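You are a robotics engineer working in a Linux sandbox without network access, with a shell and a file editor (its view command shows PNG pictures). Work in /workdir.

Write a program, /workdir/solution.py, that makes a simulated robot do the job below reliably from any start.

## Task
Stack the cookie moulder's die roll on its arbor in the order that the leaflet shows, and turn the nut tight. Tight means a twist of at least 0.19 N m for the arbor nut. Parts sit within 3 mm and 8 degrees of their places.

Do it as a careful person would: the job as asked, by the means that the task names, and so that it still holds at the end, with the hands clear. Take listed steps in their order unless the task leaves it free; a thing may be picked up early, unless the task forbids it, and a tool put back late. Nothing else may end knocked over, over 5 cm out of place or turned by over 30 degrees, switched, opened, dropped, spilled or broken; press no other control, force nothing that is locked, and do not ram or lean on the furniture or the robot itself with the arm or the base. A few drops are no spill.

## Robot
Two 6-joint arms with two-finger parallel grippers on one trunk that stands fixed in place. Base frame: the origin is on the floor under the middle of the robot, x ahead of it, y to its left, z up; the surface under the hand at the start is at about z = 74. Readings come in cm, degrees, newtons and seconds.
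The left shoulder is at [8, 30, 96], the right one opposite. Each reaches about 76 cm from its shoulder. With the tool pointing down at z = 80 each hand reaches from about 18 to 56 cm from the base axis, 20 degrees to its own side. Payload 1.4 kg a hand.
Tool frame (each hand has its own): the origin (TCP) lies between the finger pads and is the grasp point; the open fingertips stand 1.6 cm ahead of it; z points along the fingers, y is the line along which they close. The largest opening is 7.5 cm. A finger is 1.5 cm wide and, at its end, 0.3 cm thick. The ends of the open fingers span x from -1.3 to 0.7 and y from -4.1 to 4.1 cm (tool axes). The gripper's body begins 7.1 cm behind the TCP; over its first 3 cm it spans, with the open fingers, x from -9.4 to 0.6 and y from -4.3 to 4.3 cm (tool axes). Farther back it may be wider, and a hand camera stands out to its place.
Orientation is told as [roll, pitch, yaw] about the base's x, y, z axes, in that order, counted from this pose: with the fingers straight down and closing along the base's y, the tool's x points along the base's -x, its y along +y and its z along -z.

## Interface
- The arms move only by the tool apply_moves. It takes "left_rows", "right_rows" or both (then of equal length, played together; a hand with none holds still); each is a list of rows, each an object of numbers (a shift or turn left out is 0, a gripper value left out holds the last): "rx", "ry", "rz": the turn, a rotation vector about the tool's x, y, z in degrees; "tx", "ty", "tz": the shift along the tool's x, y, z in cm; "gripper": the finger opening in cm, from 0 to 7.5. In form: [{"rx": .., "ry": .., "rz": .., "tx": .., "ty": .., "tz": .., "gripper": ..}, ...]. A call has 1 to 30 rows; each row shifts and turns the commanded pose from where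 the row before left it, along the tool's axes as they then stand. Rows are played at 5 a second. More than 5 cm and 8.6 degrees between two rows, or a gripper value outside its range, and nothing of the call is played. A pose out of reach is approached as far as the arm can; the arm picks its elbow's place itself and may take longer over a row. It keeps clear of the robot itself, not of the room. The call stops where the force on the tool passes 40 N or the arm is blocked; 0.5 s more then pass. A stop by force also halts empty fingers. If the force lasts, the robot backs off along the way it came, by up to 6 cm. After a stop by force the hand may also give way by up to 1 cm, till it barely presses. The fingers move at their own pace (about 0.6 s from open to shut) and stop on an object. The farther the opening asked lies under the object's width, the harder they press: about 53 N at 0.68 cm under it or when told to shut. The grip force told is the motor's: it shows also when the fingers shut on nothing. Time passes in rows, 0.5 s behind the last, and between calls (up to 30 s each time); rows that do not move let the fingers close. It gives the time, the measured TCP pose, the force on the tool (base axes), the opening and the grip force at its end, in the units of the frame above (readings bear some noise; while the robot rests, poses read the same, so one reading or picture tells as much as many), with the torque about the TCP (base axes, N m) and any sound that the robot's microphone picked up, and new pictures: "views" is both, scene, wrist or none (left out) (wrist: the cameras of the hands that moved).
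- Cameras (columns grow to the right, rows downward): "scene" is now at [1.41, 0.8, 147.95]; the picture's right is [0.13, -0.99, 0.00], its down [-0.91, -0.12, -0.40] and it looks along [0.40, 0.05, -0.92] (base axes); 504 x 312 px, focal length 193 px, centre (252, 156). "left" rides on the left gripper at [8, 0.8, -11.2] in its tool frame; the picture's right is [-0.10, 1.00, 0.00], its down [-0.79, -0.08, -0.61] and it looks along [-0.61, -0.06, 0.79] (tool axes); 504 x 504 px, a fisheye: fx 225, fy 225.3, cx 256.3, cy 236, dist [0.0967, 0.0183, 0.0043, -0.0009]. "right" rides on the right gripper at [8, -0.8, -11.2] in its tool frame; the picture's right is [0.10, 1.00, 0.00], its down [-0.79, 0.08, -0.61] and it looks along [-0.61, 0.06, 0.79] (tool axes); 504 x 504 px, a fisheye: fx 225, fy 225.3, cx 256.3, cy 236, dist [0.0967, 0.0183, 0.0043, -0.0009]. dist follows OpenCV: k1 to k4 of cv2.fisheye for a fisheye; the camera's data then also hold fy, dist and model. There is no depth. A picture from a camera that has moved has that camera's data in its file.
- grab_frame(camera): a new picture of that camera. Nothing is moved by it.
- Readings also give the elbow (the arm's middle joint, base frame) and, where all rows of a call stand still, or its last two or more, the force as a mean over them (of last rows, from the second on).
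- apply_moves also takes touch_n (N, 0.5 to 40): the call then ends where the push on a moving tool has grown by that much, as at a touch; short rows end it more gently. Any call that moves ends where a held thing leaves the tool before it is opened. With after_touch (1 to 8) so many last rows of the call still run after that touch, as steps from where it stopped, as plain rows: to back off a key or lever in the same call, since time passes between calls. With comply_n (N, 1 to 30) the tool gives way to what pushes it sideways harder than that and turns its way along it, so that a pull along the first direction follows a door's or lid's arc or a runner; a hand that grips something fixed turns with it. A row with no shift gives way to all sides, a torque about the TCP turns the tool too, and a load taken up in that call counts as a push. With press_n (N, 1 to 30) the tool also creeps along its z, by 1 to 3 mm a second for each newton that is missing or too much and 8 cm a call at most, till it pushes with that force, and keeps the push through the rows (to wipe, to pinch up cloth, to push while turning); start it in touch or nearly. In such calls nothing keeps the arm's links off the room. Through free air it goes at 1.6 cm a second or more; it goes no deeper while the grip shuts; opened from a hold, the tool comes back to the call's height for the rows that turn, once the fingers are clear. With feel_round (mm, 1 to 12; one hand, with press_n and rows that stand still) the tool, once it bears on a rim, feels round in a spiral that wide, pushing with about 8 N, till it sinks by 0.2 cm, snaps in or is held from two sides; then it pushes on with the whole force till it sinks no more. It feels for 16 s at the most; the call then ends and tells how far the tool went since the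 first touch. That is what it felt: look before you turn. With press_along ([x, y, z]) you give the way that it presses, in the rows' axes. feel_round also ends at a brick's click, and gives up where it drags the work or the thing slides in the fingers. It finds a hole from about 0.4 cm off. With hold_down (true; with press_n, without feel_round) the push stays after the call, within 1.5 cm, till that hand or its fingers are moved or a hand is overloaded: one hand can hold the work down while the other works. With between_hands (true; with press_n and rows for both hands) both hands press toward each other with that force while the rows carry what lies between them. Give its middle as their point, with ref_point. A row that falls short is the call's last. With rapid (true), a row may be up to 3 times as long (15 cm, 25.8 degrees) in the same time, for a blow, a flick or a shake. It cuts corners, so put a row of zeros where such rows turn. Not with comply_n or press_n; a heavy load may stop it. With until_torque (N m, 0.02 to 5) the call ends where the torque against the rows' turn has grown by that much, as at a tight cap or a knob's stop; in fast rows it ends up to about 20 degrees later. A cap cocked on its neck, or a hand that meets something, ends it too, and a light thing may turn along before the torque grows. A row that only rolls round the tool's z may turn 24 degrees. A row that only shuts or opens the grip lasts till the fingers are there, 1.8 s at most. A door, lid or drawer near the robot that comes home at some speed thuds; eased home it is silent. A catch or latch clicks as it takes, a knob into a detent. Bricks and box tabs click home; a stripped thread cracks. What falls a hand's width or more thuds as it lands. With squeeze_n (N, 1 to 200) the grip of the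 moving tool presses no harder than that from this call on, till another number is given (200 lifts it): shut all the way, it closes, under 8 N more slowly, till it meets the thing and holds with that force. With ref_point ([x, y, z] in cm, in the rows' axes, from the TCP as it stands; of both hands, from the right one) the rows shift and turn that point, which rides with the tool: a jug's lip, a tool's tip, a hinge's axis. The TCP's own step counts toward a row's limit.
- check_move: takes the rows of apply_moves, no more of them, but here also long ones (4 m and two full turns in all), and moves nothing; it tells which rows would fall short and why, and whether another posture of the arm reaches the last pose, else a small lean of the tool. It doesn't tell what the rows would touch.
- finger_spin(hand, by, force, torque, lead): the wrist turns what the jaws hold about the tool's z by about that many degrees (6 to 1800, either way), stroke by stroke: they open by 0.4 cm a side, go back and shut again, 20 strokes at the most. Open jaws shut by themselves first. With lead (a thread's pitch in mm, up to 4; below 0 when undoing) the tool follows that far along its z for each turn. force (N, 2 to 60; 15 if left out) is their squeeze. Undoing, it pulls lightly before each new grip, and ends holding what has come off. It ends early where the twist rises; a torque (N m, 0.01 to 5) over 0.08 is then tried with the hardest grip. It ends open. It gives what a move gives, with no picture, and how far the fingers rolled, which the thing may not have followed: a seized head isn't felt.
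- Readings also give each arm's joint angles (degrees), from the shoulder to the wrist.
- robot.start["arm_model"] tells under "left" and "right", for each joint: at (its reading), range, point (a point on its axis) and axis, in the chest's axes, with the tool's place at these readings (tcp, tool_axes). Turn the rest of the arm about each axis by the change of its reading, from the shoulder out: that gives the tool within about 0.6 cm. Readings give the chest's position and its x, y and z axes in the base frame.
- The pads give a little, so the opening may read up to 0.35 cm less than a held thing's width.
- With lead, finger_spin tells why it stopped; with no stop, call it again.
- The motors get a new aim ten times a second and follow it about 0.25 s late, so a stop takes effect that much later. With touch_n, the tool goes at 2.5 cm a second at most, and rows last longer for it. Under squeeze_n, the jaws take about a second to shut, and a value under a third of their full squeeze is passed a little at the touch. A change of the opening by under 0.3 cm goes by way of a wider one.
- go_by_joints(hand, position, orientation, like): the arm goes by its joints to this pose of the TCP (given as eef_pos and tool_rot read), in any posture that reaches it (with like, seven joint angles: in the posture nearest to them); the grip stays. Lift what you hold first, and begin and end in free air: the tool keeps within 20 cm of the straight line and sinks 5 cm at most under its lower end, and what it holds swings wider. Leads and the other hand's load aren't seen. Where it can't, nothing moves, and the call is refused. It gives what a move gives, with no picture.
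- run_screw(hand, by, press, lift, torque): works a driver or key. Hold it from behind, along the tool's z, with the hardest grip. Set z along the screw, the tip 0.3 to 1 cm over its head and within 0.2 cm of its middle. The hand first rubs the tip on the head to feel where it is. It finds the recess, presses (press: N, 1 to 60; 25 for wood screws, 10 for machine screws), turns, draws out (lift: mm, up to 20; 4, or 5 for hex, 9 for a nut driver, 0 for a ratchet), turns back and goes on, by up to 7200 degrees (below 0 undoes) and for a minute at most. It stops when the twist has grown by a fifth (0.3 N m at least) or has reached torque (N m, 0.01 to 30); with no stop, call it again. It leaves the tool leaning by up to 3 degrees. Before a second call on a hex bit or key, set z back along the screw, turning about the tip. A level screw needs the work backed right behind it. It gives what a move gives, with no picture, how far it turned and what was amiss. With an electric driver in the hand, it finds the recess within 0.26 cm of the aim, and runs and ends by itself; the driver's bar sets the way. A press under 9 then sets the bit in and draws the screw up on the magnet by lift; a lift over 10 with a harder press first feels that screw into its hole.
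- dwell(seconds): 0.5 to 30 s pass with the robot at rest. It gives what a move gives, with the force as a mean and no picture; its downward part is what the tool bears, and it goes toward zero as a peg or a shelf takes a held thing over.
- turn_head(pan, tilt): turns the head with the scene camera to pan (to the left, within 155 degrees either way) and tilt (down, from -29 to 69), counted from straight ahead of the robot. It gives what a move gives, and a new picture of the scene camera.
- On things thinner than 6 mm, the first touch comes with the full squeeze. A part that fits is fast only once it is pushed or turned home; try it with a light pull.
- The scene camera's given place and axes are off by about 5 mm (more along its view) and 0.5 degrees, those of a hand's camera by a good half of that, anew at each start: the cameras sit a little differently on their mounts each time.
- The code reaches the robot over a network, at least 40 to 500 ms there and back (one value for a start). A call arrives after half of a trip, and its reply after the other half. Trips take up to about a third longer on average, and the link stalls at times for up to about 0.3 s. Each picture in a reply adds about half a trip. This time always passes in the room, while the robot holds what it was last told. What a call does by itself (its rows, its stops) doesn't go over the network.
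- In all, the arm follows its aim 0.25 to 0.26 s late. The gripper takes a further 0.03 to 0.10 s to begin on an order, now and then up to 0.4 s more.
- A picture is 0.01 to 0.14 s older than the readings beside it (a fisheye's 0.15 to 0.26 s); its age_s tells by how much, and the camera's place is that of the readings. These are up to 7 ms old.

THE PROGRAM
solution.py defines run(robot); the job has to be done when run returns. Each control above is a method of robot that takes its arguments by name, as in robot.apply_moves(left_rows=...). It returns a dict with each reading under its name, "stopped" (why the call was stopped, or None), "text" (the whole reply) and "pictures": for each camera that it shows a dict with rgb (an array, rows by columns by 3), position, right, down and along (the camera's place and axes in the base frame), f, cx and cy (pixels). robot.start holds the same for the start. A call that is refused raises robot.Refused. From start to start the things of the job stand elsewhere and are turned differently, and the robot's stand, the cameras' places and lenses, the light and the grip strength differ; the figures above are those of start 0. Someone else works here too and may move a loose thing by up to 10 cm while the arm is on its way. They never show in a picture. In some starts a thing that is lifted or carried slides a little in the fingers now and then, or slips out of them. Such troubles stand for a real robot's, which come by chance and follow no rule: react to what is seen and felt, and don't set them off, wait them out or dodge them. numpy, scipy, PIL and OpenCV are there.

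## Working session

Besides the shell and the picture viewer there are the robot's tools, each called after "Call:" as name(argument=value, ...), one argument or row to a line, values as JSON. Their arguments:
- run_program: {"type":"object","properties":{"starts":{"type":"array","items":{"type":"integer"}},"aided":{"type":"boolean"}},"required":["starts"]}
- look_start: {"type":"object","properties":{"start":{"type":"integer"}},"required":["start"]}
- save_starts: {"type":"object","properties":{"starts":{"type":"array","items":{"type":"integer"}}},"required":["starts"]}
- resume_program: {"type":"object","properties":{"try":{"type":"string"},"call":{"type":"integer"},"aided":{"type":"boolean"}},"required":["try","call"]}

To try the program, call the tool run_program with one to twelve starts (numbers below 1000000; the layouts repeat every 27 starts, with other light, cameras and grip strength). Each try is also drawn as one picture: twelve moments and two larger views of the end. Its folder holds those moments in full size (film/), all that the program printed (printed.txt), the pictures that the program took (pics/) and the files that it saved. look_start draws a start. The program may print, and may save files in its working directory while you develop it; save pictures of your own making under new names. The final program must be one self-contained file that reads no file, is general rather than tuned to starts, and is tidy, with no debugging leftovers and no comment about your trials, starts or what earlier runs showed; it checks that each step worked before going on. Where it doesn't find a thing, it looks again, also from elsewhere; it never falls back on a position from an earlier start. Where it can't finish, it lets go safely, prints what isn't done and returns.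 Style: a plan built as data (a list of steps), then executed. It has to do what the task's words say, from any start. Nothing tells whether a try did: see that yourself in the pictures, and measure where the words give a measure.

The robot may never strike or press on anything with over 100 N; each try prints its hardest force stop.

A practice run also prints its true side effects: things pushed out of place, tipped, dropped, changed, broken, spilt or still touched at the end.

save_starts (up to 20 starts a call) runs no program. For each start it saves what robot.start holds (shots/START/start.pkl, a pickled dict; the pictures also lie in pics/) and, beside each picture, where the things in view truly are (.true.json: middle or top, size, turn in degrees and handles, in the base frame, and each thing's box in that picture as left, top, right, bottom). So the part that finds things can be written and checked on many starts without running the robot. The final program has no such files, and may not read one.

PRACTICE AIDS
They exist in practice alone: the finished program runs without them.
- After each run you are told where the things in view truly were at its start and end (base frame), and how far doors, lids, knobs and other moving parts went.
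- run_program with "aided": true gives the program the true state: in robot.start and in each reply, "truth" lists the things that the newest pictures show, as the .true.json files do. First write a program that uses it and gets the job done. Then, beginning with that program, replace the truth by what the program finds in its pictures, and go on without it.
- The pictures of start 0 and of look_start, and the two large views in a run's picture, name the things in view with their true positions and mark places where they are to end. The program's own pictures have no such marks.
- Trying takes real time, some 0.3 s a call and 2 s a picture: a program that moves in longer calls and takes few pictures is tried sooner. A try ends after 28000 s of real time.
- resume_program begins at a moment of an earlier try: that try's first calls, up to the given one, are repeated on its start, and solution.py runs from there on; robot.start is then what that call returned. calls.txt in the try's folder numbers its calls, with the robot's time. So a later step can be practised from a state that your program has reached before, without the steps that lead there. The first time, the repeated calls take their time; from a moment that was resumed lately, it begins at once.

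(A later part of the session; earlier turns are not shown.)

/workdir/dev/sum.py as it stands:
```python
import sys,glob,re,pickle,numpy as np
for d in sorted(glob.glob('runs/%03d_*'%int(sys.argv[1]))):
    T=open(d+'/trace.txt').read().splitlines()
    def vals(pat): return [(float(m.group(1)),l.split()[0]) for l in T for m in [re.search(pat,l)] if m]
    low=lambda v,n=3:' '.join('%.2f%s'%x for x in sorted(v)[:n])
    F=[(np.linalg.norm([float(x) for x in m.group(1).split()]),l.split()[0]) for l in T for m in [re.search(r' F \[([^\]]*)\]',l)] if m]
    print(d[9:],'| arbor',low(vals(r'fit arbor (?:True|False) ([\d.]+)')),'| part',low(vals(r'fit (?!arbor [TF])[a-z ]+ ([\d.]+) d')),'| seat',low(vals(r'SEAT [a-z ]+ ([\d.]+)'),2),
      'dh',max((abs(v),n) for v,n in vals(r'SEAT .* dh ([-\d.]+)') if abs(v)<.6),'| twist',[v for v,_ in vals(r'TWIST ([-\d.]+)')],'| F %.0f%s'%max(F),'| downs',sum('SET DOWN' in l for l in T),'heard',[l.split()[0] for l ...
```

View /workdir/runs/016_start134/film.png

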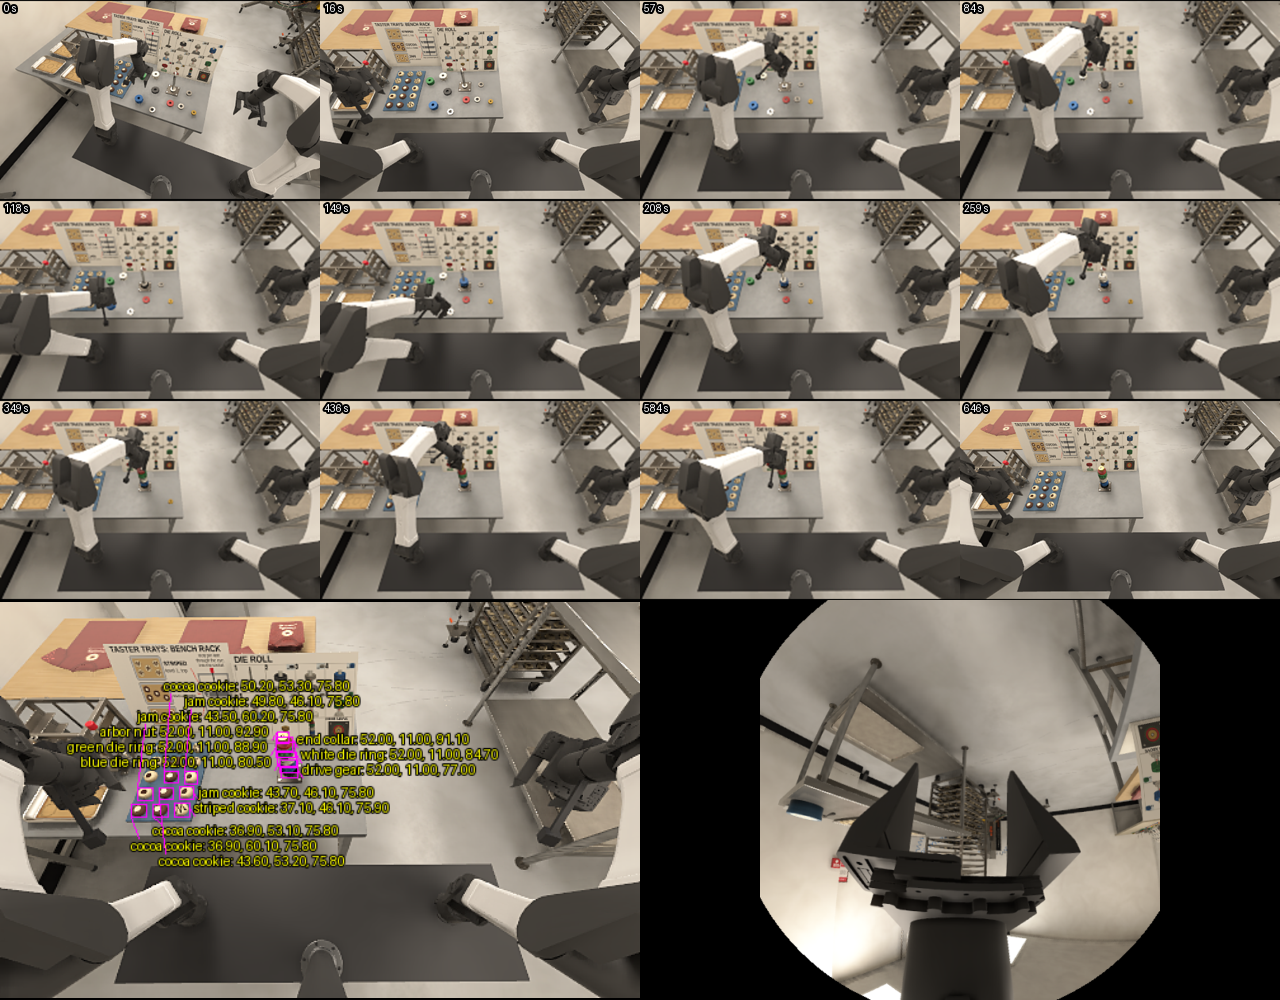

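Call:
run_program(
  starts=[272,273,277,278,279,280,282,284,285,288,289,292],
  aided=false,
)

```text
start 272: the program ran to its end; ended at 708 s after 308 calls; force stops 0; side effects: none; picture: runs/019_start272/film.png
truly, at the start (base frame, cm): drive gear middle [40.7, 18.4, 74.8], turned -166.0 degrees; spacer middle [42.0, -4.6, 74.6], turned 30.0 degrees; blue die ring middle [51.9, 18.5, 75.5], turned 131.0 degrees; spacer middle [34.3, -13.5, 74.6], turned 0.0 degrees; white die ring middle [31.7, 9.9, 75.5], turned 85.0 degrees; spacer middle [55.9, -13.8, 74.6], turned 179.0 degrees; green die ring middle [43.2, 27.7, 75.5], turned 77.0 degrees; end collar middle [31.0, -1.5, 74.7], turned -29.0 degrees; arbor nut middle [27.5, -9.2, 75.0], turned 18.0 degrees; jam cookie middle [38.7, 41.1, 75.8], turned -78.0 degrees; jam cookie middle [44.8, 41.1, 75.8], turned -39.0 degrees; striped cookie middle [32.1, 41.1, 75.9], turned 115.0 degrees; striped cookie middle [51.4, 41.2, 75.9], turned 71.0 degrees; cocoa cookie middle [38.6, 48.2, 75.8], turned -169.0 degrees; cocoa cookie middle [45.2, 48.3, 75.8], turned 31.0 degrees; cocoa cookie middle [31.9, 48.1, 75.8], turned -147.0 degrees
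truly, at the end (base frame, cm): drive gear middle [47.0, 6.0, 77.0], turned -150.0 degrees; blue die ring middle [47.0, 6.0, 80.5], turned 91.0 degrees; white die ring middle [47.0, 6.0, 84.7], turned 90.0 degrees; spacer middle [47.0, 6.1, 86.8], turned -155.0 degrees; green die ring middle [47.0, 6.0, 88.9], turned 29.0 degrees; end collar middle [47.0, 6.1, 91.1], turned 11.0 degrees; arbor nut middle [47.0, 6.0, 92.9], turned 51.0 degrees; cocoa cookie middle [31.9, 48.1, 75.8], turned -147.0 degrees; striped cookie middle [32.1, 41.1, 75.9], turned 115.0 degrees; cocoa cookie middle [31.9, 55.1, 75.8], turned 87.0 degrees; cocoa cookie middle [38.6, 48.2, 75.8], turned -169.0 degrees; jam cookie middle [38.7, 41.1, 75.8], turned -78.0 degrees; jam cookie middle [38.5, 55.2, 75.8], turned 31.0 degrees; jam cookie middle [44.8, 41.1, 75.8], turned -39.0 degrees; cocoa cookie middle [45.2, 48.3, 75.8], turned 31.0 degrees; stop pin middle [51.0, 63.2, 84.8], turned 180.0 degrees
#13 35s put on the part of panel 2: the drive gear is not where it was
#308 708s The die roll is stacked and its nut is tight.

start 273: the program ran to its end; ended at 690 s after 305 calls; force stops 0; side effects: none; picture: runs/019_start273/film.png
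truly, at the start (base frame, cm): drive gear middle [32.2, 29.1, 74.8], turned -90.0 degrees; spacer middle [26.4, -2.0, 74.6], turned -4.0 degrees; blue die ring middle [50.3, 15.1, 75.5], turned 26.0 degrees; spacer middle [48.5, -6.2, 74.6], turned 127.0 degrees; white die ring middle [30.6, 14.5, 75.5], turned 35.0 degrees; spacer middle [52.9, -15.4, 74.6], turned -104.0 degrees; green die ring middle [40.6, 14.7, 75.5], turned 141.0 degrees; end collar middle [30.9, -14.6, 74.7], turned 66.0 degrees; arbor nut middle [38.0, -1.2, 75.0], turned 76.0 degrees; jam cookie middle [38.7, 41.1, 75.8], turned -78.0 degrees; jam cookie middle [44.8, 41.1, 75.8], turned -39.0 degrees; striped cookie middle [32.1, 41.1, 75.9], turned 115.0 degrees; striped cookie middle [51.4, 41.2, 75.9], turned 71.0 degrees; cocoa cookie middle [38.6, 48.2, 75.8], turned -169.0 degrees; cocoa cookie middle [45.2, 48.3, 75.8], turned 31.0 degrees; cookie board middle [45.0, 48.2, 74.5], turned -90.0 degrees
truly, at the end (base frame, cm): drive gear middle [47.0, 6.0, 77.0], turned -150.0 degrees; blue die ring middle [47.0, 6.0, 80.5], turned 30.0 degrees; white die ring middle [47.0, 6.0, 84.7], turned 31.0 degrees; spacer middle [46.9, 6.0, 86.8], turned -79.0 degrees; green die ring middle [47.0, 6.0, 88.9], turned 149.0 degrees; end collar middle [47.0, 6.0, 91.1], turned 96.0 degrees; arbor nut middle [47.0, 6.0, 92.9], turned 86.0 degrees; striped cookie middle [32.1, 41.1, 75.9], turned 115.0 degrees; cocoa cookie middle [31.9, 48.1, 75.8], turned -147.0 degrees; jam cookie middle [38.7, 41.1, 75.8], turned -78.0 degrees; cocoa cookie middle [31.9, 55.1, 75.8], turned 87.0 degrees; cocoa cookie middle [38.6, 48.2, 75.8], turned -169.0 degrees; jam cookie middle [38.5, 55.2, 75.8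], turned 31.0 degrees; jam cookie middle [44.8, 41.1, 75.8], turned -39.0 degrees; cocoa cookie middle [45.2, 48.3, 75.8], turned 31.0 degrees; stop pin middle [51.0, 63.2, 84.8], turned 180.0 degrees
#305 690s The die roll is stacked and its nut is tight.

start 277: the program ran to its end; ended at 712 s after 351 calls; force stops 0; side effects: none; picture: runs/019_start277/film.png
truly, at the start (base frame, cm): drive gear middle [39.2, 12.1, 74.8], turned 98.0 degrees; spacer middle [43.2, -14.6, 74.6], turned -178.0 degrees; blue die ring middle [33.1, -4.6, 75.5], turned 40.0 degrees; spacer middle [35.4, -21.6, 74.6], turned -67.0 degrees; white die ring middle [51.5, 14.6, 75.5], turned 116.0 degrees; spacer middle [55.8, -25.8, 74.6], turned 98.0 degrees; green die ring middle [38.7, 20.9, 75.5], turned -175.0 degrees; end collar middle [46.7, -21.4, 74.7], turned -105.0 degrees; arbor nut middle [27.7, -14.3, 75.0], turned -7.0 degrees; jam cookie middle [38.7, 31.1, 75.8], turned -78.0 degrees; jam cookie middle [44.8, 31.1, 75.8], turned -39.0 degrees; striped cookie middle [32.1, 31.1, 75.9], turned 115.0 degrees; cocoa cookie middle [38.6, 38.2, 75.8], turned -169.0 degrees; cocoa cookie middle [45.2, 38.3, 75.8], turned 31.0 degrees; cookie board middle [45.0, 38.2, 74.5], turned -90.0 degrees; cocoa cookie middle [31.9, 38.1, 75.8], turned -147.0 degrees
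truly, at the end (base frame, cm): drive gear middle [47.0, -4.0, 77.0], turned 90.0 degrees; spacer middle [47.0, -4.0, 86.8], turned -123.0 degrees; blue die ring middle [47.0, -4.0, 80.5], turned 30.0 degrees; spacer middle [46.9, -4.0, 82.6], turned -61.0 degrees; white die ring middle [47.0, -4.0, 84.7], turned 89.0 degrees; spacer middle [47.0, -4.0, 78.4], turned 128.0 degrees; green die ring middle [47.0, -4.0, 88.9], turned 149.0 degrees; end collar middle [47.0, -4.0, 91.1], turned -77.0 degrees; arbor nut middle [47.0, -4.0, 92.9], turned -95.0 degrees; cocoa cookie middle [31.9, 45.1, 75.8], turned 87.0 degrees; cocoa cookie middle [31.9, 38.1, 75.8], turned -147.0 degrees; stop pin middle [51.0, 53.2, 84.8], turned 180.0 degrees; jam cookie middle [38.5, 45.2, 75.8], turned 31.0 degrees; cocoa cookie middle [38.6, 38.2, 75.8], turned -169.0 degrees; striped cookie middle [32.1, 31.1, 75.9], turned 115.0 degrees; jam cookie middle [38.7, 31.1, 75.8], turned -78.0 degrees
#15 36s put on the part of panel 2: the drive gear is not where it was
#249 425s put on the part of panel 10: the nut does not go onto the stud
#267 448s put on the part of panel 10: the nut does not go onto the stud
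#351 712s The die roll is stacked and its nut is tight.

start 278: the program ran to its end; ended at 709 s after 331 calls; force stops 0; side effects: none; picture: runs/019_start278/film.png
truly, at the start (base frame, cm): drive gear middle [31.8, -12.7, 74.8], turned -38.0 degrees; spacer middle [30.5, -20.5, 74.6], turned 88.0 degrees; blue die ring middle [55.5, 21.4, 75.5], turned -8.0 degrees; spacer middle [41.2, -13.7, 74.6], turned 179.0 degrees; white die ring middle [32.7, 14.9, 75.5], turned -138.0 degrees; spacer middle [57.0, -5.8, 74.6], turned -91.0 degrees; green die ring middle [35.2, 3.6, 75.5], turned -23.0 degrees; end collar middle [26.7, 0.6, 74.7], turned 109.0 degrees; arbor nut middle [51.4, -15.3, 75.0], turned -162.0 degrees; jam cookie middle [38.7, 36.1, 75.8], turned -78.0 degrees; jam cookie middle [44.8, 36.1, 75.8], turned -39.0 degrees; striped cookie middle [32.1, 36.1, 75.9], turned 115.0 degrees; striped cookie middle [51.4, 36.2, 75.9], turned 71.0 degrees; cocoa cookie middle [38.6, 43.2, 75.8], turned -169.0 degrees; cocoa cookie middle [45.2, 43.3, 75.8], turned 31.0 degrees; cookie board middle [45.0, 43.2, 74.5], turned -90.0 degrees
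truly, at the end (base frame, cm): drive gear middle [47.0, 1.0, 77.0], turned -30.0 degrees; spacer middle [47.0, 1.0, 82.6], turned 113.0 degrees; blue die ring middle [47.0, 1.0, 80.5], turned -30.0 degrees; white die ring middle [47.0, 1.0, 84.7], turned -150.0 degrees; spacer middle [47.0, 1.0, 86.8], turned -91.0 degrees; green die ring middle [47.0, 1.0, 88.9], turned -29.0 degrees; end collar middle [47.0, 0.9, 91.1], turned 74.0 degrees; arbor nut middle [47.0, 1.0, 92.9], turned -152.0 degrees; cocoa cookie middle [31.9, 43.1, 75.8], turned -147.0 degrees; cocoa cookie middle [31.9, 50.1, 75.8], turned 87.0 degrees; striped cookie middle [32.1, 36.1, 75.9], turned 115.0 degrees; cocoa cookie middle [38.6, 43.2, 75.8], turned -169.0 degrees; jam cookie middle [38.5, 50.2, 75.8], turned 31.0 degrees; jam cookie middle [38.7, 36.1, 75.8], turned -78.0 degrees; stop pin middle [51.0, 58.2, 84.8], turned 180.0 degrees; cocoa cookie middle [45.2, 43.3, 75.8], turned 31.0 degrees
#66 120s put on the part of panel 4: the blue die ring is not where it was
#331 709s The die roll is stacked and its nut is tight.

start 279: the program ran to its end; ended at 666 s after 302 calls; force stops 0; side effects: none; picture: runs/019_start279/film.png
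truly, at the start (base frame, cm): drive gear middle [29.6, -4.5, 74.8], turned 101.0 degrees; spacer middle [36.7, -13.6, 74.6], turned 139.0 degrees; blue die ring middle [29.2, 21.6, 75.5], turned -6.0 degrees; spacer middle [49.5, 13.3, 74.6], turned 102.0 degrees; white die ring middle [44.3, 25.9, 75.5], turned 26.0 degrees; spacer middle [49.7, -6.3, 74.6], turned 174.0 degrees; green die ring middle [30.2, 7.1, 75.5], turned -18.0 degrees; end collar middle [42.0, -4.0, 74.7], turned 117.0 degrees; arbor nut middle [37.7, 11.0, 75.0], turned 161.0 degrees; jam cookie middle [38.7, 41.1, 75.8], turned -78.0 degrees; jam cookie middle [44.8, 41.1, 75.8], turned -39.0 degrees; striped cookie middle [32.1, 41.1, 75.9], turned 115.0 degrees; striped cookie middle [51.4, 41.2, 75.9], turned 71.0 degrees; cocoa cookie middle [38.6, 48.2, 75.8], turned -169.0 degrees; cocoa cookie middle [45.2, 48.3, 75.8], turned 31.0 degrees; cookie board middle [45.0, 48.2, 74.5], turned -90.0 degrees
truly, at the end (base frame, cm): drive gear middle [47.0, 6.0, 77.0], turned 150.0 degrees; blue die ring middle [47.0, 6.0, 80.5], turned 30.0 degrees; white die ring middle [47.0, 6.0, 84.7], turned 30.0 degrees; green die ring middle [47.0, 6.0, 88.9], turned 27.0 degrees; end collar middle [47.0, 6.0, 91.1], turned 123.0 degrees; arbor nut middle [47.0, 6.0, 92.9], turned 160.0 degrees; striped cookie middle [32.1, 41.1, 75.9], turned 115.0 degrees; cocoa cookie middle [31.9, 48.1, 75.8], turned -147.0 degrees; jam cookie middle [38.7, 41.1, 75.8], turned -78.0 degrees; cocoa cookie middle [38.6, 48.2, 75.8], turned -169.0 degrees; cocoa cookie middle [31.9, 55.1, 75.8], turned 87.0 degrees; jam cookie middle [38.5, 55.2, 75.8], turned 31.0 degrees; jam cookie middle [44.8, 41.1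, 75.8], turned -39.0 degrees; cocoa cookie middle [45.2, 48.3, 75.8], turned 31.0 degrees; stop pin middle [51.0, 63.2, 84.8], turned 180.0 degrees; cookie board middle [45.0, 48.2, 74.5], turned -90.0 degrees
#71 132s put on the part of panel 4: the left arm was stopped: stopped in row 7 (left hand): the held thing left the tool; the commanded pose is now the measure
#302 666s The die roll is stacked and its nut is tight.

start 280: the program ran to its end; ended at 711 s after 324 calls; force stops 0; side effects: none; picture: runs/019_start280/film.png
truly, at the start (base frame, cm): drive gear middle [35.4, 29.8, 74.8], turned -35.0 degrees; spacer middle [38.7, -7.4, 74.6], turned -108.0 degrees; blue die ring middle [51.2, 30.2, 75.5], turned -119.0 degrees; spacer middle [31.3, -9.8, 74.6], turned 60.0 degrees; white die ring middle [56.1, 17.5, 75.5], turned -17.0 degrees; spacer middle [56.2, 2.1, 74.6], turned -34.0 degrees; green die ring middle [43.1, 17.1, 75.5], turned -6.0 degrees; end collar middle [48.0, -7.7, 74.7], turned -151.0 degrees; arbor nut middle [55.1, 10.2, 75.0], turned -160.0 degrees; jam cookie middle [38.7, 41.1, 75.8], turned -78.0 degrees; jam cookie middle [44.8, 41.1, 75.8], turned -39.0 degrees; striped cookie middle [32.1, 41.1, 75.9], turned 115.0 degrees; striped cookie middle [51.4, 41.2, 75.9], turned 71.0 degrees; cocoa cookie middle [38.6, 48.2, 75.8], turned -169.0 degrees; cocoa cookie middle [45.2, 48.3, 75.8], turned 31.0 degrees; cocoa cookie middle [31.9, 48.1, 75.8], turned -147.0 degrees
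truly, at the end (base frame, cm): drive gear middle [47.0, 6.0, 77.0], turned -90.0 degrees; blue die ring middle [47.0, 6.0, 80.5], turned -150.0 degrees; white die ring middle [47.0, 6.0, 84.7], turned 33.0 degrees; green die ring middle [47.0, 6.0, 88.9], turned 27.0 degrees; end collar middle [47.0, 6.0, 91.1], turned -166.0 degrees; arbor nut middle [47.0, 6.0, 92.9], turned -132.0 degrees; striped cookie middle [32.1, 41.1, 75.9], turned 115.0 degrees; cocoa cookie middle [31.9, 48.1, 75.8], turned -147.0 degrees; cocoa cookie middle [31.9, 55.1, 75.8], turned 87.0 degrees; jam cookie middle [38.7, 41.1, 75.8], turned -78.0 degrees; cocoa cookie middle [38.6, 48.2, 75.8], turned -169.0 degrees; jam cookie middle [38.5, 55.2, 75.8], turned 31.0 degrees; jam cookie middle [44.8, 41.1, 75.8], turned -39.0 degrees; cocoa cookie middle [45.2, 48.3, 75.8], turned 31.0 degrees; stop pin middle [51.0, 63.2, 84.8], turned 180.0 degrees; cookie board middle [45.0, 48.2, 74.5], turned -90.0 degrees
#324 711s The die roll is stacked and its nut is tight.

start 282: the program ran to its end; ended at 628 s after 324 calls; force stops 0; side effects: none; picture: runs/019_start282/film.png
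truly, at the start (base frame, cm): drive gear middle [36.0, 12.1, 74.8], turned -102.0 degrees; spacer middle [41.4, -19.6, 74.6], turned -67.0 degrees; blue die ring middle [31.5, 25.1, 75.5], turned -20.0 degrees; spacer middle [52.0, -10.5, 74.6], turned -46.0 degrees; white die ring middle [50.1, 12.3, 75.5], turned 129.0 degrees; spacer middle [44.5, -8.7, 74.6], turned -108.0 degrees; green die ring middle [43.0, 26.9, 75.5], turned 113.0 degrees; end collar middle [30.3, -4.1, 74.7], turned -153.0 degrees; arbor nut middle [34.2, -11.9, 75.0], turned 127.0 degrees; jam cookie middle [38.7, 36.1, 75.8], turned -78.0 degrees; jam cookie middle [44.8, 36.1, 75.8], turned -39.0 degrees; striped cookie middle [32.1, 36.1, 75.9], turned 115.0 degrees; striped cookie middle [51.4, 36.2, 75.9], turned 71.0 degrees; cocoa cookie middle [38.6, 43.2, 75.8], turned -169.0 degrees; cocoa cookie middle [45.2, 43.3, 75.8], turned 31.0 degrees; cookie board middle [45.0, 43.2, 74.5], turned -90.0 degrees
truly, at the end (base frame, cm): drive gear middle [47.0, 1.0, 77.0], turned -89.0 degrees; blue die ring middle [47.0, 1.0, 80.5], turned -30.0 degrees; spacer middle [47.0, 0.9, 86.8], turned -31.0 degrees; white die ring middle [47.0, 1.0, 84.7], turned 88.0 degrees; spacer middle [47.0, 1.1, 82.6], turned -123.0 degrees; green die ring middle [47.0, 1.0, 88.9], turned 92.0 degrees; end collar middle [47.0, 1.0, 91.1], turned -133.0 degrees; arbor nut middle [47.0, 1.0, 92.9], turned 147.0 degrees; cocoa cookie middle [31.9, 43.1, 75.8], turned -147.0 degrees; cocoa cookie middle [31.9, 50.1, 75.8], turned 87.0 degrees; striped cookie middle [32.1, 36.1, 75.9], turned 115.0 degrees; cocoa cookie middle [38.6, 43.2, 75.8], turned -169.0 degrees; jam cookie middle [38.5, 50.2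, 75.8], turned 31.0 degrees; jam cookie middle [38.7, 36.1, 75.8], turned -78.0 degrees; stop pin middle [51.0, 58.2, 84.8], turned 180.0 degrees; cocoa cookie middle [45.2, 43.3, 75.8], turned 31.0 degrees
#324 628s The die roll is stacked and its nut is tight.

start 284: the program ran to its end; ended at 876 s after 412 calls; force stops 0; side effects: none; picture: runs/019_start284/film.png
truly, at the start (base frame, cm): drive gear middle [55.3, -5.2, 74.8], turned 174.0 degrees; spacer middle [46.5, -10.0, 74.6], turned -113.0 degrees; blue die ring middle [47.3, 22.2, 75.5], turned 169.0 degrees; spacer middle [33.4, -9.9, 74.6], turned -37.0 degrees; white die ring middle [42.3, 13.7, 75.5], turned -72.0 degrees; spacer middle [33.0, -0.1, 74.6], turned -42.0 degrees; green die ring middle [57.4, 18.0, 75.5], turned -30.0 degrees; end collar middle [42.9, 1.8, 74.7], turned -110.0 degrees; arbor nut middle [38.7, 23.7, 75.0], turned 75.0 degrees; striped cookie middle [37.1, 41.1, 75.9], turned 115.0 degrees; jam cookie middle [43.7, 41.1, 75.8], turned -78.0 degrees; jam cookie middle [49.8, 41.1, 75.8], turned -39.0 degrees; cocoa cookie middle [36.9, 48.1, 75.8], turned -147.0 degrees; cocoa cookie middle [43.6, 48.2, 75.8], turned -169.0 degrees; striped cookie middle [56.4, 41.2, 75.9], turned 71.0 degrees; cocoa cookie middle [50.2, 48.3, 75.8], turned 31.0 degrees
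truly, at the end (base frame, cm): drive gear middle [52.0, 6.0, 77.0], turned 150.0 degrees; spacer middle [52.0, 5.9, 86.8], turned -99.0 degrees; blue die ring middle [52.0, 6.0, 80.5], turned 30.0 degrees; white die ring middle [52.0, 6.0, 84.7], turned -90.0 degrees; green die ring middle [52.0, 6.0, 88.9], turned -30.0 degrees; end collar middle [52.0, 6.0, 91.1], turned -133.0 degrees; arbor nut middle [52.0, 6.0, 92.9], turned 22.0 degrees; cocoa cookie middle [36.9, 48.1, 75.8], turned -147.0 degrees; striped cookie middle [37.1, 41.1, 75.9], turned 115.0 degrees; cocoa cookie middle [36.9, 55.1, 75.8], turned 87.0 degrees; cocoa cookie middle [43.6, 48.2, 75.8], turned -169.0 degrees; jam cookie middle [43.7, 41.1, 75.8], turned -78.0 degrees; jam cookie middle [43.5, 55.2, 75.8], turned 31.0 degrees; jam cookie middle [49.8, 41.1, 75.8], turned -39.0 degrees; cocoa cookie middle [50.2, 48.3, 75.8], turned 31.0 degrees; stop pin middle [56.0, 63.2, 84.8], turned 180.0 degrees
#101 188s put on the part of panel 4: the blue die ring cannot be lined up with the stud
#127 251s put on the part of panel 4: the blue die ring sticks on the arbor
#412 876s The die roll is stacked and its nut is tight.

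start 285: the program ran to its end; ended at 585 s after 312 calls; force stops 0; side effects: none; picture: runs/019_start285/film.png
truly, at the start (base frame, cm): drive gear middle [32.2, 18.8, 74.8], turned -22.0 degrees; spacer middle [32.1, -13.7, 74.6], turned -70.0 degrees; blue die ring middle [52.8, 14.2, 75.5], turned 140.0 degrees; spacer middle [44.6, -11.0, 74.6], turned -115.0 degrees; white die ring middle [36.3, 7.9, 75.5], turned -15.0 degrees; spacer middle [37.4, -3.8, 74.6], turned 22.0 degrees; green die ring middle [41.7, 22.3, 75.5], turned 49.0 degrees; end collar middle [29.6, -2.8, 74.7], turned -77.0 degrees; arbor nut middle [28.9, -22.2, 75.0], turned 103.0 degrees; jam cookie middle [38.7, 36.1, 75.8], turned -78.0 degrees; jam cookie middle [44.8, 36.1, 75.8], turned -39.0 degrees; striped cookie middle [32.1, 36.1, 75.9], turned 115.0 degrees; striped cookie middle [51.4, 36.2, 75.9], turned 71.0 degrees; cocoa cookie middle [38.6, 43.2, 75.8], turned -169.0 degrees; cocoa cookie middle [45.2, 43.3, 75.8], turned 31.0 degrees; cocoa cookie middle [31.9, 43.1, 75.8], turned -147.0 degrees
truly, at the end (base frame, cm): drive gear middle [47.0, 1.0, 77.0], turned -30.0 degrees; blue die ring middle [47.0, 1.0, 80.5], turned 90.0 degrees; white die ring middle [47.0, 1.0, 84.7], turned -28.0 degrees; spacer middle [47.0, 1.0, 86.8], turned 7.0 degrees; green die ring middle [47.0, 1.0, 88.9], turned 31.0 degrees; end collar middle [47.0, 1.0, 91.1], turned -53.0 degrees; arbor nut middle [47.0, 1.0, 92.9], turned 132.0 degrees; cocoa cookie middle [31.9, 43.1, 75.8], turned -147.0 degrees; cocoa cookie middle [31.9, 50.1, 75.8], turned 87.0 degrees; striped cookie middle [32.1, 36.1, 75.9], turned 115.0 degrees; cocoa cookie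 middle [38.6, 43.2, 75.8], turned -169.0 degrees; jam cookie middle [38.5, 50.2, 75.8], turned 31.0 degrees; stop pin middle [51.0, 58.2, 84.8], turned 180.0 degrees; jam cookie middle [38.7, 36.1, 75.8], turned -78.0 degrees; cocoa cookie middle [45.2, 43.3, 75.8], turned 31.0 degrees; jam cookie middle [45.2, 50.4, 75.8], turned -73.0 degrees
#312 585s The die roll is stacked and its nut is tight.

start 288: the program ran to its end; ended at 772 s after 372 calls; force stops 0; side effects: none; picture: runs/019_start288/film.png
truly, at the start (base frame, cm): drive gear middle [50.4, 21.4, 74.8], turned 135.0 degrees; spacer middle [33.5, -14.5, 74.6], turned 153.0 degrees; blue die ring middle [47.7, 10.1, 75.5], turned -7.0 degrees; spacer middle [54.6, -12.8, 74.6], turned 46.0 degrees; white die ring middle [45.4, -14.2, 75.5], turned -103.0 degrees; spacer middle [56.3, 4.9, 74.6], turned -59.0 degrees; green die ring middle [34.7, -0.2, 75.5], turned 91.0 degrees; end collar middle [41.3, -23.3, 74.7], turned -172.0 degrees; arbor nut middle [37.6, -8.2, 75.0], turned -10.0 degrees; jam cookie middle [38.7, 31.1, 75.8], turned -78.0 degrees; jam cookie middle [44.8, 31.1, 75.8], turned -39.0 degrees; striped cookie middle [32.1, 31.1, 75.9], turned 115.0 degrees; cocoa cookie middle [38.6, 38.2, 75.8], turned -169.0 degrees; cocoa cookie middle [45.2, 38.3, 75.8], turned 31.0 degrees; cookie board middle [45.0, 38.2, 74.5], turned -90.0 degrees; cocoa cookie middle [31.9, 38.1, 75.8], turned -147.0 degrees
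truly, at the end (base frame, cm): drive gear middle [47.0, -4.0, 77.0], turned 90.0 degrees; spacer middle [47.1, -4.0, 82.6], turned 152.0 degrees; blue die ring middle [47.0, -4.0, 80.5], turned -33.0 degrees; spacer middle [46.9, -4.0, 86.8], turned 61.0 degrees; white die ring middle [47.0, -4.0, 84.7], turned -148.0 degrees; spacer middle [47.0, -4.0, 78.4], turned -93.0 degrees; green die ring middle [47.0, -4.0, 88.9], turned 30.0 degrees; end collar middle [47.0, -4.1, 91.1], turned -151.0 degrees; arbor nut middle [47.0, -4.0, 92.9], turned 40.0 degrees; cocoa cookie middle [31.9, 45.1, 75.8], turned 87.0 degrees; cocoa cookie middle [31.9, 38.1, 75.8], turned -147.0 degrees; stop pin middle [51.0, 53.2, 84.8], turned 180.0 degrees; jam cookie middle [38.5, 45.2, 75.8], turned 31.0 degrees; cocoa cookie middle [38.6, 38.2, 75.8], turned -169.0 degrees; striped cookie middle [32.1, 31.1, 75.9], turned 115.0 degrees; jam cookie middle [38.7, 31.1, 75.8], turned -78.0 degrees
#255 437s put on the part of panel 10: the nut does not go onto the stud
#268 458s put on the part of panel 10: the nut does not go onto the stud
#372 772s The die roll is stacked and its nut is tight.

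start 289: the program ran to its end; ended at 978 s after 478 calls; force stops 0; side effects: none; picture: runs/019_start289/film.png
truly, at the start (base frame, cm): drive gear middle [30.7, 16.1, 74.8], turned 20.0 degrees; spacer middle [39.9, -9.7, 74.6], turned 149.0 degrees; blue die ring middle [31.7, 1.3, 75.5], turned -59.0 degrees; spacer middle [42.2, 5.2, 74.6], turned 92.0 degrees; white die ring middle [39.7, 21.3, 75.5], turned -158.0 degrees; spacer middle [43.7, -19.5, 74.6], turned -127.0 degrees; green die ring middle [50.4, 10.9, 75.5], turned -68.0 degrees; end collar middle [31.4, -22.8, 74.7], turned 120.0 degrees; arbor nut middle [50.8, -24.0, 75.0], turned 139.0 degrees; jam cookie middle [38.7, 31.1, 75.8], turned -78.0 degrees; jam cookie middle [44.8, 31.1, 75.8], turned -39.0 degrees; striped cookie middle [32.1, 31.1, 75.9], turned 115.0 degrees; cocoa cookie middle [38.6, 38.2, 75.8], turned -169.0 degrees; cocoa cookie middle [45.2, 38.3, 75.8], turned 31.0 degrees; cookie board middle [45.0, 38.2, 74.5], turned -90.0 degrees; cocoa cookie middle [31.9, 38.1, 75.8], turned -147.0 degrees
truly, at the end (base frame, cm): drive gear middle [47.0, -4.0, 77.0], turned -30.0 degrees; spacer middle [46.9, -4.0, 82.6], turned 150.0 degrees; blue die ring middle [47.0, -4.0, 80.5], turned -91.0 degrees; spacer middle [47.0, -4.0, 86.8], turned 83.0 degrees; white die ring middle [47.0, -4.0, 84.7], turned 152.0 degrees; spacer middle [47.1, -4.0, 78.4], turned -111.0 degrees; green die ring middle [47.0, -4.0, 88.9], turned -90.0 degrees; end collar middle [47.0, -4.0, 91.1], turned 96.0 degrees; arbor nut middle [47.0, -4.0, 92.9], turned -170.0 degrees; cocoa cookie middle [31.9, 45.1, 75.8], turned 87.0 degrees; cocoa cookie middle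 [31.9, 38.1, 75.8], turned -147.0 degrees; stop pin middle [51.0, 53.2, 84.8], turned 180.0 degrees; jam cookie middle [38.5, 45.2, 75.8], turned 31.0 degrees; cocoa cookie middle [38.6, 38.2, 75.8], turned -169.0 degrees; striped cookie middle [32.1, 31.1, 75.9], turned 115.0 degrees; jam cookie middle [38.7, 31.1, 75.8], turned -78.0 degrees
#13 34s put on the part of panel 2: the drive gear is not where it was
#262 487s put on the part of panel 10: the nut does not go onto the stud
#281 516s put on the part of panel 10: the nut does not go onto the stud
#373 806s turn the nut tight: the right arm was stopped: out of reach
#394 840s turn the nut tight: the right arm was stopped: out of reach
#414 871s turn the nut tight: the right arm was stopped: out of reach
#434 904s turn the nut tight: the right arm was stopped: out of reach
#455 937s turn the nut tight: the right arm was stopped: out of reach
#475 969s turn the nut tight: the right arm was stopped: out of reach
#478 978s Not done: turn the nut tight; take the hands clear

start 292: the program ran to its end; ended at 775 s after 371 calls; force stops 0; side effects: none; picture: runs/019_start292/film.png
truly, at the start (base frame, cm): drive gear middle [34.4, 16.3, 74.8], turned 90.0 degrees; spacer middle [34.8, 2.3, 74.6], turned -11.0 degrees; blue die ring middle [53.0, 14.4, 75.5], turned -135.0 degrees; spacer middle [38.7, -10.0, 74.6], turned -13.0 degrees; white die ring middle [51.9, -13.0, 75.5], turned -143.0 degrees; spacer middle [52.9, -23.4, 74.6], turned -125.0 degrees; green die ring middle [42.5, 13.7, 75.5], turned 115.0 degrees; end collar middle [30.3, -22.2, 74.7], turned 37.0 degrees; arbor nut middle [41.5, 5.0, 75.0], turned -47.0 degrees; jam cookie middle [38.7, 31.1, 75.8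], turned -78.0 degrees; jam cookie middle [44.8, 31.1, 75.8], turned -39.0 degrees; striped cookie middle [32.1, 31.1, 75.9], turned 115.0 degrees; cocoa cookie middle [38.6, 38.2, 75.8], turned -169.0 degrees; cocoa cookie middle [45.2, 38.3, 75.8], turned 31.0 degrees; cookie board middle [45.0, 38.2, 74.5], turned -90.0 degrees; cocoa cookie middle [31.9, 38.1, 75.8], turned -147.0 degrees
truly, at the end (base frame, cm): drive gear middle [47.0, -4.0, 77.0], turned 90.0 degrees; spacer middle [47.0, -4.1, 82.6], turned -27.0 degrees; blue die ring middle [47.0, -4.0, 80.5], turned -150.0 degrees; spacer middle [47.0, -4.0, 86.8], turned -13.0 degrees; white die ring middle [47.0, -4.0, 84.7], turned 150.0 degrees; spacer middle [47.0, -4.0, 78.4], turned -99.0 degrees; green die ring middle [47.0, -4.0, 88.9], turned 91.0 degrees; end collar middle [47.0, -4.0, 91.1], turned 17.0 degrees; arbor nut middle [57.7, -10.4, 75.3], turned -33.0 degrees; cocoa cookie middle [31.9, 45.1, 75.8], turned 87.0 degrees; cocoa cookie middle [31.9, 38.1, 75.8], turned -147.0 degrees; stop pin middle [51.0, 53.2, 84.8], turned 180.0 degrees; jam cookie middle [38.5, 45.2, 75.8], turned 31.0 degrees; cocoa cookie middle [38.6, 38.2, 75.8], turned -169.0 degrees; striped cookie middle [32.1, 31.1, 75.9], turned 115.0 degrees; jam cookie middle [38.7, 31.1, 75.8], turned -78.0 degrees
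#245 408s put on the part of panel 10: the nut does not go onto the stud
#271 445s put on the part of panel 10: the arbor nut is not on the arbor
#296 529s put on the part of panel 10: the arbor nut is not where it was
#321 613s put on the part of panel 10: the arbor nut is not where it was
#345 687s put on the part of panel 10: the arbor nut is not where it was
#368 766s put on the part of panel 10: the arbor nut is not where it was
#371 775s Not done: put on the part of panel 10; turn the nut tight; take the hands clear
```

```bash
cd /workdir; python3 dev/sum.py 19; awk '/STEP 12/{f=1} f' runs/019_start292/trace.txt | sed -n '1,200p' | awk -F'[# ]' '$2>=232 && $2<=297' | cut -c1-160
```

```text
start272 | arbor 0.66#181 0.69#167 0.73#193 | part 0.31#13 0.65#161 0.69#159 | seat 0.69#181 0.78#252 dh (0.22, '#68') | twist [0.53, 0.4] | F 11#28 | downs 0 heard []
start273 | arbor 0.51#36 0.54#36 0.58#22 | part 0.77#150 0.78#180 0.79#15 | seat 0.81#173 0.81#252 dh (0.16, '#304') | twist [0.51, 0.6] | F 12#125 | downs 0 heard []
start277 | arbor 0.60#302 0.64#299 0.67#208 | part 0.05#15 0.67#51 0.75#49 | seat 0.63#350 0.81#297 dh (0.23, '#73') | twist [0.45, 0.5] | F 13#138 | downs 1 heard []
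start278 | arbor 0.60#207 0.65#195 0.68#179 | part 0.16#66 0.66#172 0.66#179 | seat 0.68#268 0.76#330 dh (0.14, '#127') | twist [0.43, 0.46] | F 12#138 | downs 0 heard []
start279 | arbor 0.64#46 0.72#22 0.73#177 | part 0.69#141 0.75#166 0.79#160 | seat 0.78#177 0.79#249 dh (0.14, '#63') | twist [0.58, 0.44] | F 11#262 | downs 0 heard []
start280 | arbor 0.65#201 0.66#63 0.70#175 | part 0.67#170 0.71#175 0.74#137 | seat 0.64#189 0.84#238 dh (0.18, '#323') | twist [0.58, 0.49] | F 12#164 | downs 0 heard []
start282 | arbor 0.62#45 0.67#130 0.68#102 | part 0.60#95 0.62#93 0.67#104 | seat 0.78#322 0.79#119 dh (0.15, '#322') | twist [0.3, 0.61, 0.51] | F 12#271 | downs 0 heard []
start284 | arbor 0.31#106 0.37#104 0.46#104 | part 0.44#91 0.48#95 0.57#97 | seat 0.77#250 0.82#196 dh (0.14, '#411') | twist [0.63, 0.56] | F 16#113 | downs 1 heard []
start285 | arbor 0.72#11 0.72#49 0.73#64 | part 0.73#49 0.77#16 0.77#42 | seat 0.76#176 0.85#224 dh (0.16, '#311') | twist [0.51, 0.53] | F 14#68 | downs 0 heard []
start288 | arbor 0.56#240 0.63#259 0.66#306 | part 0.51#164 0.64#162 0.65#116 | seat 0.72#304 0.73#371 dh (0.12, '#182') | twist [0.29, 0.45, 0.41] | F 12#142 | downs 1 heard []
start289 | arbor 0.65#58 0.66#398 0.66#401 | part 0.05#13 0.65#172 0.71#110 | seat 0.79#319 0.83#46 dh (0.18, '#459') | twist [0.63, 0.47, 0.5, 0.64, 0.7, 0.52, 0.47] | F 13#352 | downs 1 heard []
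start292 | arbor 0.59#77 0.62#339 0.64#65 | part 0.45#345 0.49#368 0.50#296 | seat 0.34#269 0.38#267 dh (0.08, '#124') | twist [] | F 10#108 | downs 0 heard ['#264']
#239 398s   settle 8 [47.1 -4.5 95.9] err [0.12 0.1  0.05] [ 0.2 -0.1  0. ] F [ 2.   0.9 -1.1] w 3.31
#240 400s   glide 1 [47.1 -4.5 94.6] err [0.22 0.19 1.07] [ 0.9 -1.2 -0.2] F [3.7 1.9 3.3] w 3.31
#241 401s   glide 1 [47.1 -4.5 94.6] err [0.25 0.17 0.96] [ 0.9 -1.1 -0.1] F [-3.  -1.7  2.1] w 3.31
#242 403s   glide 1 [47.3 -4.5 94.6] err [0.07 0.08 0.95] [ 0.7 -1.1 -0.1] F [-1.2 -1.   3.2] w 3.31
#243 405s   glide 1 [47.1 -4.3 94.6] err [ 0.22 -0.02  0.94] [ 0.7 -1.  -0.2] F [-5.1 -2.2  2.1] w 3.31
#244 406s   glide 1 [46.9 -4.5 94.6] err [0.41 0.31 0.96] [ 0.9 -1.2  0. ] F [0.7 0.6 5.5] w 3.31
#245 408s   glide 1 [47.1 -4.7 94.6] err [0.33 0.34 0.95] [ 1.  -1.2 -0. ] F [-4.3 -0.8  1.8] w 3.31
#245 408s PRINT put on the part of panel 10: the nut does not go onto the stud
#245 408s RECOVER {'keep_hold': True}
#247 410s   glide 1 [47.4 -4.3 97. ] err [-0.23 -0.18 -0.38] [-0.4  0.7  0. ] F [-3.  -1.7 -2. ] w 3.31
#247 410s STEP 12 put on the part of panel 10
#248 411s   sweep right 2 [46.8 -4.7 97.4] err [-0.38 -0.17 -0.45] F [-4.3 -3.7 -2.9] w 3.31
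#249 412s   fit arbor nut 0.92 d [-0.23 -0.16  0.12] [-0.6  1.1  0. ]
#249 412s   fit arbor False 0.73 tip d [-0.2   0.01  0.09] [ 0.3 -0.3  0.5]
#249 412s   corr right [-0.4  0.4 -0.   0.3  1.4  0.8] [0.1 0.4 0.2]
#250 415s   sweep right 3 [47.1 -4.6 97.3] err [-0.28 -0.23 -0.33] F [5.7 3.6 0.6] w 3.31
#251 416s   fit arbor nut 0.89 d [-0.17 -0.12  0.09] [-0.2  0.4 -0. ]
#251 416s   fit arbor False 0.69 tip d [0.03 0.03 0.05] [ 0.1  0.  -0.2]
#251 416s   corr right [-0.4  0.4 -0.   0.2  1.5  0.6] [0.1 0.3 0.1]
#252 417s   glide 1 [47.5 -4.2 95.9] err [-0.27 -0.16 -0.11] [-0.5  0.9 -0.1] F [2.3 0.8 0.5] w 3.31
#260 424s   settle 8 [47.5 -4.2 95.7] err [-0.13 -0.06 -0.1 ] [-0.2  0.2  0.2] F [-2.2 -2.1 -2.2] w 3.31
#261 426s   glide 1 [47.5 -4.2 94.4] err [0.41 0.27 1.04] [ 0.6 -1.2 -0.2] F [4.2 1.7 8.2] w 3.31
#262 428s   glide 1 [47.5 -4.2 94.4] err [0.81 0.32 0.37] [ 1.  -1.9  0.1] F [-4.1 -2.2 -1.5] w 3.31
#264 433s NOTE None ['heard: thud']
#264 433s   grip 5.56 5.52 0.20 F [-2.  -2.9 -0.6]
#266 437s   glide 1 [47.5 -4.2 97.5] err [0.2  0.18 0.04] [ 0.2 -0.6 -0.1] F [-0.2  0.4 -2.1] w 5.52
#267 438s   fit arbor False 0.84 tip d [ 0.1  -0.04  0.06] [-0.4  0.1 -0.2]
#267 438s   corr right [-0.4  0.3  0.  -0.   1.2  0.6] [ 0.   0.2 -0. ]
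#267 438s   SEAT arbor nut 0.38 dh 1.96
#268 440s   sweep right 3 [46.  -5.2 98.8] err [0.27 0.11 0.28] F [-5.9 -2.9 -3.2] w 5.52
#269 441s   fit arbor False 0.88 tip d [ 0.07  0.03 -0.24] [-0.4  0.2 -0. ]
#269 441s   corr right [-0.4  0.   0.  -0.   0.9  0.6] [-0.1  0.1 -0. ]
#269 441s   SEAT arbor nut 0.34 dh 2.04
#270 444s   sweep right 2 [39.6  4.8 98.9] err [ 0.1  -0.09  0.36] F [-5.3 -5.5 -3.2] w 5.52
#271 445s   fit arbor False 0.77 tip d [-0.37  0.22  0.19] [ 0.2 -0.   0.1]
#271 445s   corr right [-0.7  0.3  0.  -0.2  1.   0.4] [ 0.1  0.1 -0.1]
#271 445s   SEAT arbor nut 0.52 dh 0.86
#271 445s PRINT put on the part of panel 10: the arbor nut is not on the arbor
#271 445s RECOVER {'keep_hold': False}
#273 447s   grip 7.02 7.02 0.00 F [ 0.9  0.  -0.6]
#273 447s STEP 12 put on the part of panel 10
#275 455s   sweep right 2 [ 26.9 -45.  103.9] err [-0.03  0.13  0.29] F [ 2.9 -0.4  2.8] w 7.02
#276 456s SURVEY arbor 0.48 [ 56.8 -10.2]
#277 464s   sweep right 2 [45.5 -5.5 98.5] err [-0.25 -0.2  -0.04] F [-3.8 -2.1 -1.5] w 7.02
#278 465s   fit arbor False 0.81 tip d [ 0.18 -0.04 -0.21] [0.  0.  0.2]
#278 465s   corr right [-0.6  0.1  0.   0.   1.1  0.7] [-0.   0.1  0. ]
#278 465s SURVEY arbor 0.62 [ 57.5 -10.8]
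#279 470s   sweep right 2 [39.7  4.8 98.5] err [ 0.21 -0.08  0.04] F [4.6 4.9 3.1] w 7.02
#280 471s   fit arbor False 0.82 tip d [-0.21 -0.    0.29] [ 0.1 -0.1 -0.2]
#280 471s   corr right [-0.6  0.4  0.  -0.2  1.1  0.4] [ 0.1  0.1 -0.1]
#280 471s SURVEY arbor 0.62 [ 57.5 -10.8]
#281 478s   sweep right 2 [ 51.9 -15.4  98.3] err [-0.15  0.17 -0.23] F [4.  2.  0.8] w 7.02
#282 479s   fit arbor False 0.81 tip d [ 0.19 -0.62 -0.16] [ 0.4 -0.3  0.4]
#282 479s   corr right [-0.1  0.3  0.   0.   1.6  1.3] [0.1 0.4 0.1]
#282 479s SURVEY arbor 0.62 [ 57.5 -10.8]
#283 487s   sweep right 2 [ 27.  -44.6 103.9] err [0.03 0.06 0.09] F [2.2 0.3 1.3] w 7.02
#285 495s   sweep left 2 [46.  -3.3 99. ] err [ 0.04 -0.27  0.49] F [-4.7  5.3 -1.7] w 7.47
#286 495s   fit arbor False 0.68 tip d [-0.13 -0.06 -0.14] [ 0.1 -0.1 -0.3]
#286 495s   corr left [ 0.8  0.6 -0.1 -0.3  1.1 -3.3] [ 0.6 -0.   0. ]
#286 495s SURVEY arbor 0.62 [ 57.5 -10.8]
#287 500s   sweep left 2 [53.7  6.2 98.7] err [ 0.13 -0.01  0.22] F [-5.6  2.2 -2.7] w 7.47
#288 501s   fit arbor False 0.73 tip d [ 0.19  0.32 -0.47] [0.  0.1 0.2]
#288 501s   corr left [ 1.4  0.3 -0.3 -0.1  1.3 -2.9] [0.7 0.1 0.2]
#288 501s SURVEY arbor 0.68 [ 58.5 -10.4]
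#289 509s   sweep left 2 [ 38.2 -12.3  98.5] err [-0.03 -0.02 -0.01] F [ 2.7 -4.7  2.6] w 7.47
#290 510s   fit arbor False 0.82 tip d [-0.47 -0.4   0.76] [-0.6 -0.3 -0.2]
#290 510s   corr left [ 0.7  0.7  0.  -0.4  1.2 -3.4] [ 0.7  0.  -0.1]
#290 510s SURVEY arbor 0.68 [ 58.5 -10.4]
#290 510s PICK arbor nut [ 58.47 -10.42] right cost 7.04 az 20.47 tilt 35 5.56
#292 520s   sweep left 2 [ 27.7  45.  103.3] err [-0.06 -0.13 -0.12] F [2.8 1.6 2.9] w 7.47
#293 521s   grip 5.56 5.52 0.00 F [ 1.4 -0.8 -0.4]
#295 528s   sweep right 2 [ 54.1 -12.2  82. ] err [ 0.04 -0.11  0.03] F [ 1.7 -0.2 -0.1] w 5.52
#296 529s   fit arbor nut 0.50 d [-0.86  0.56  0.22] [ 0.2 -0.   0. ]
#296 529s PRINT put on the part of panel 10: the arbor nut is not where it was
#296 529s RECOVER {'keep_hold': True}
```

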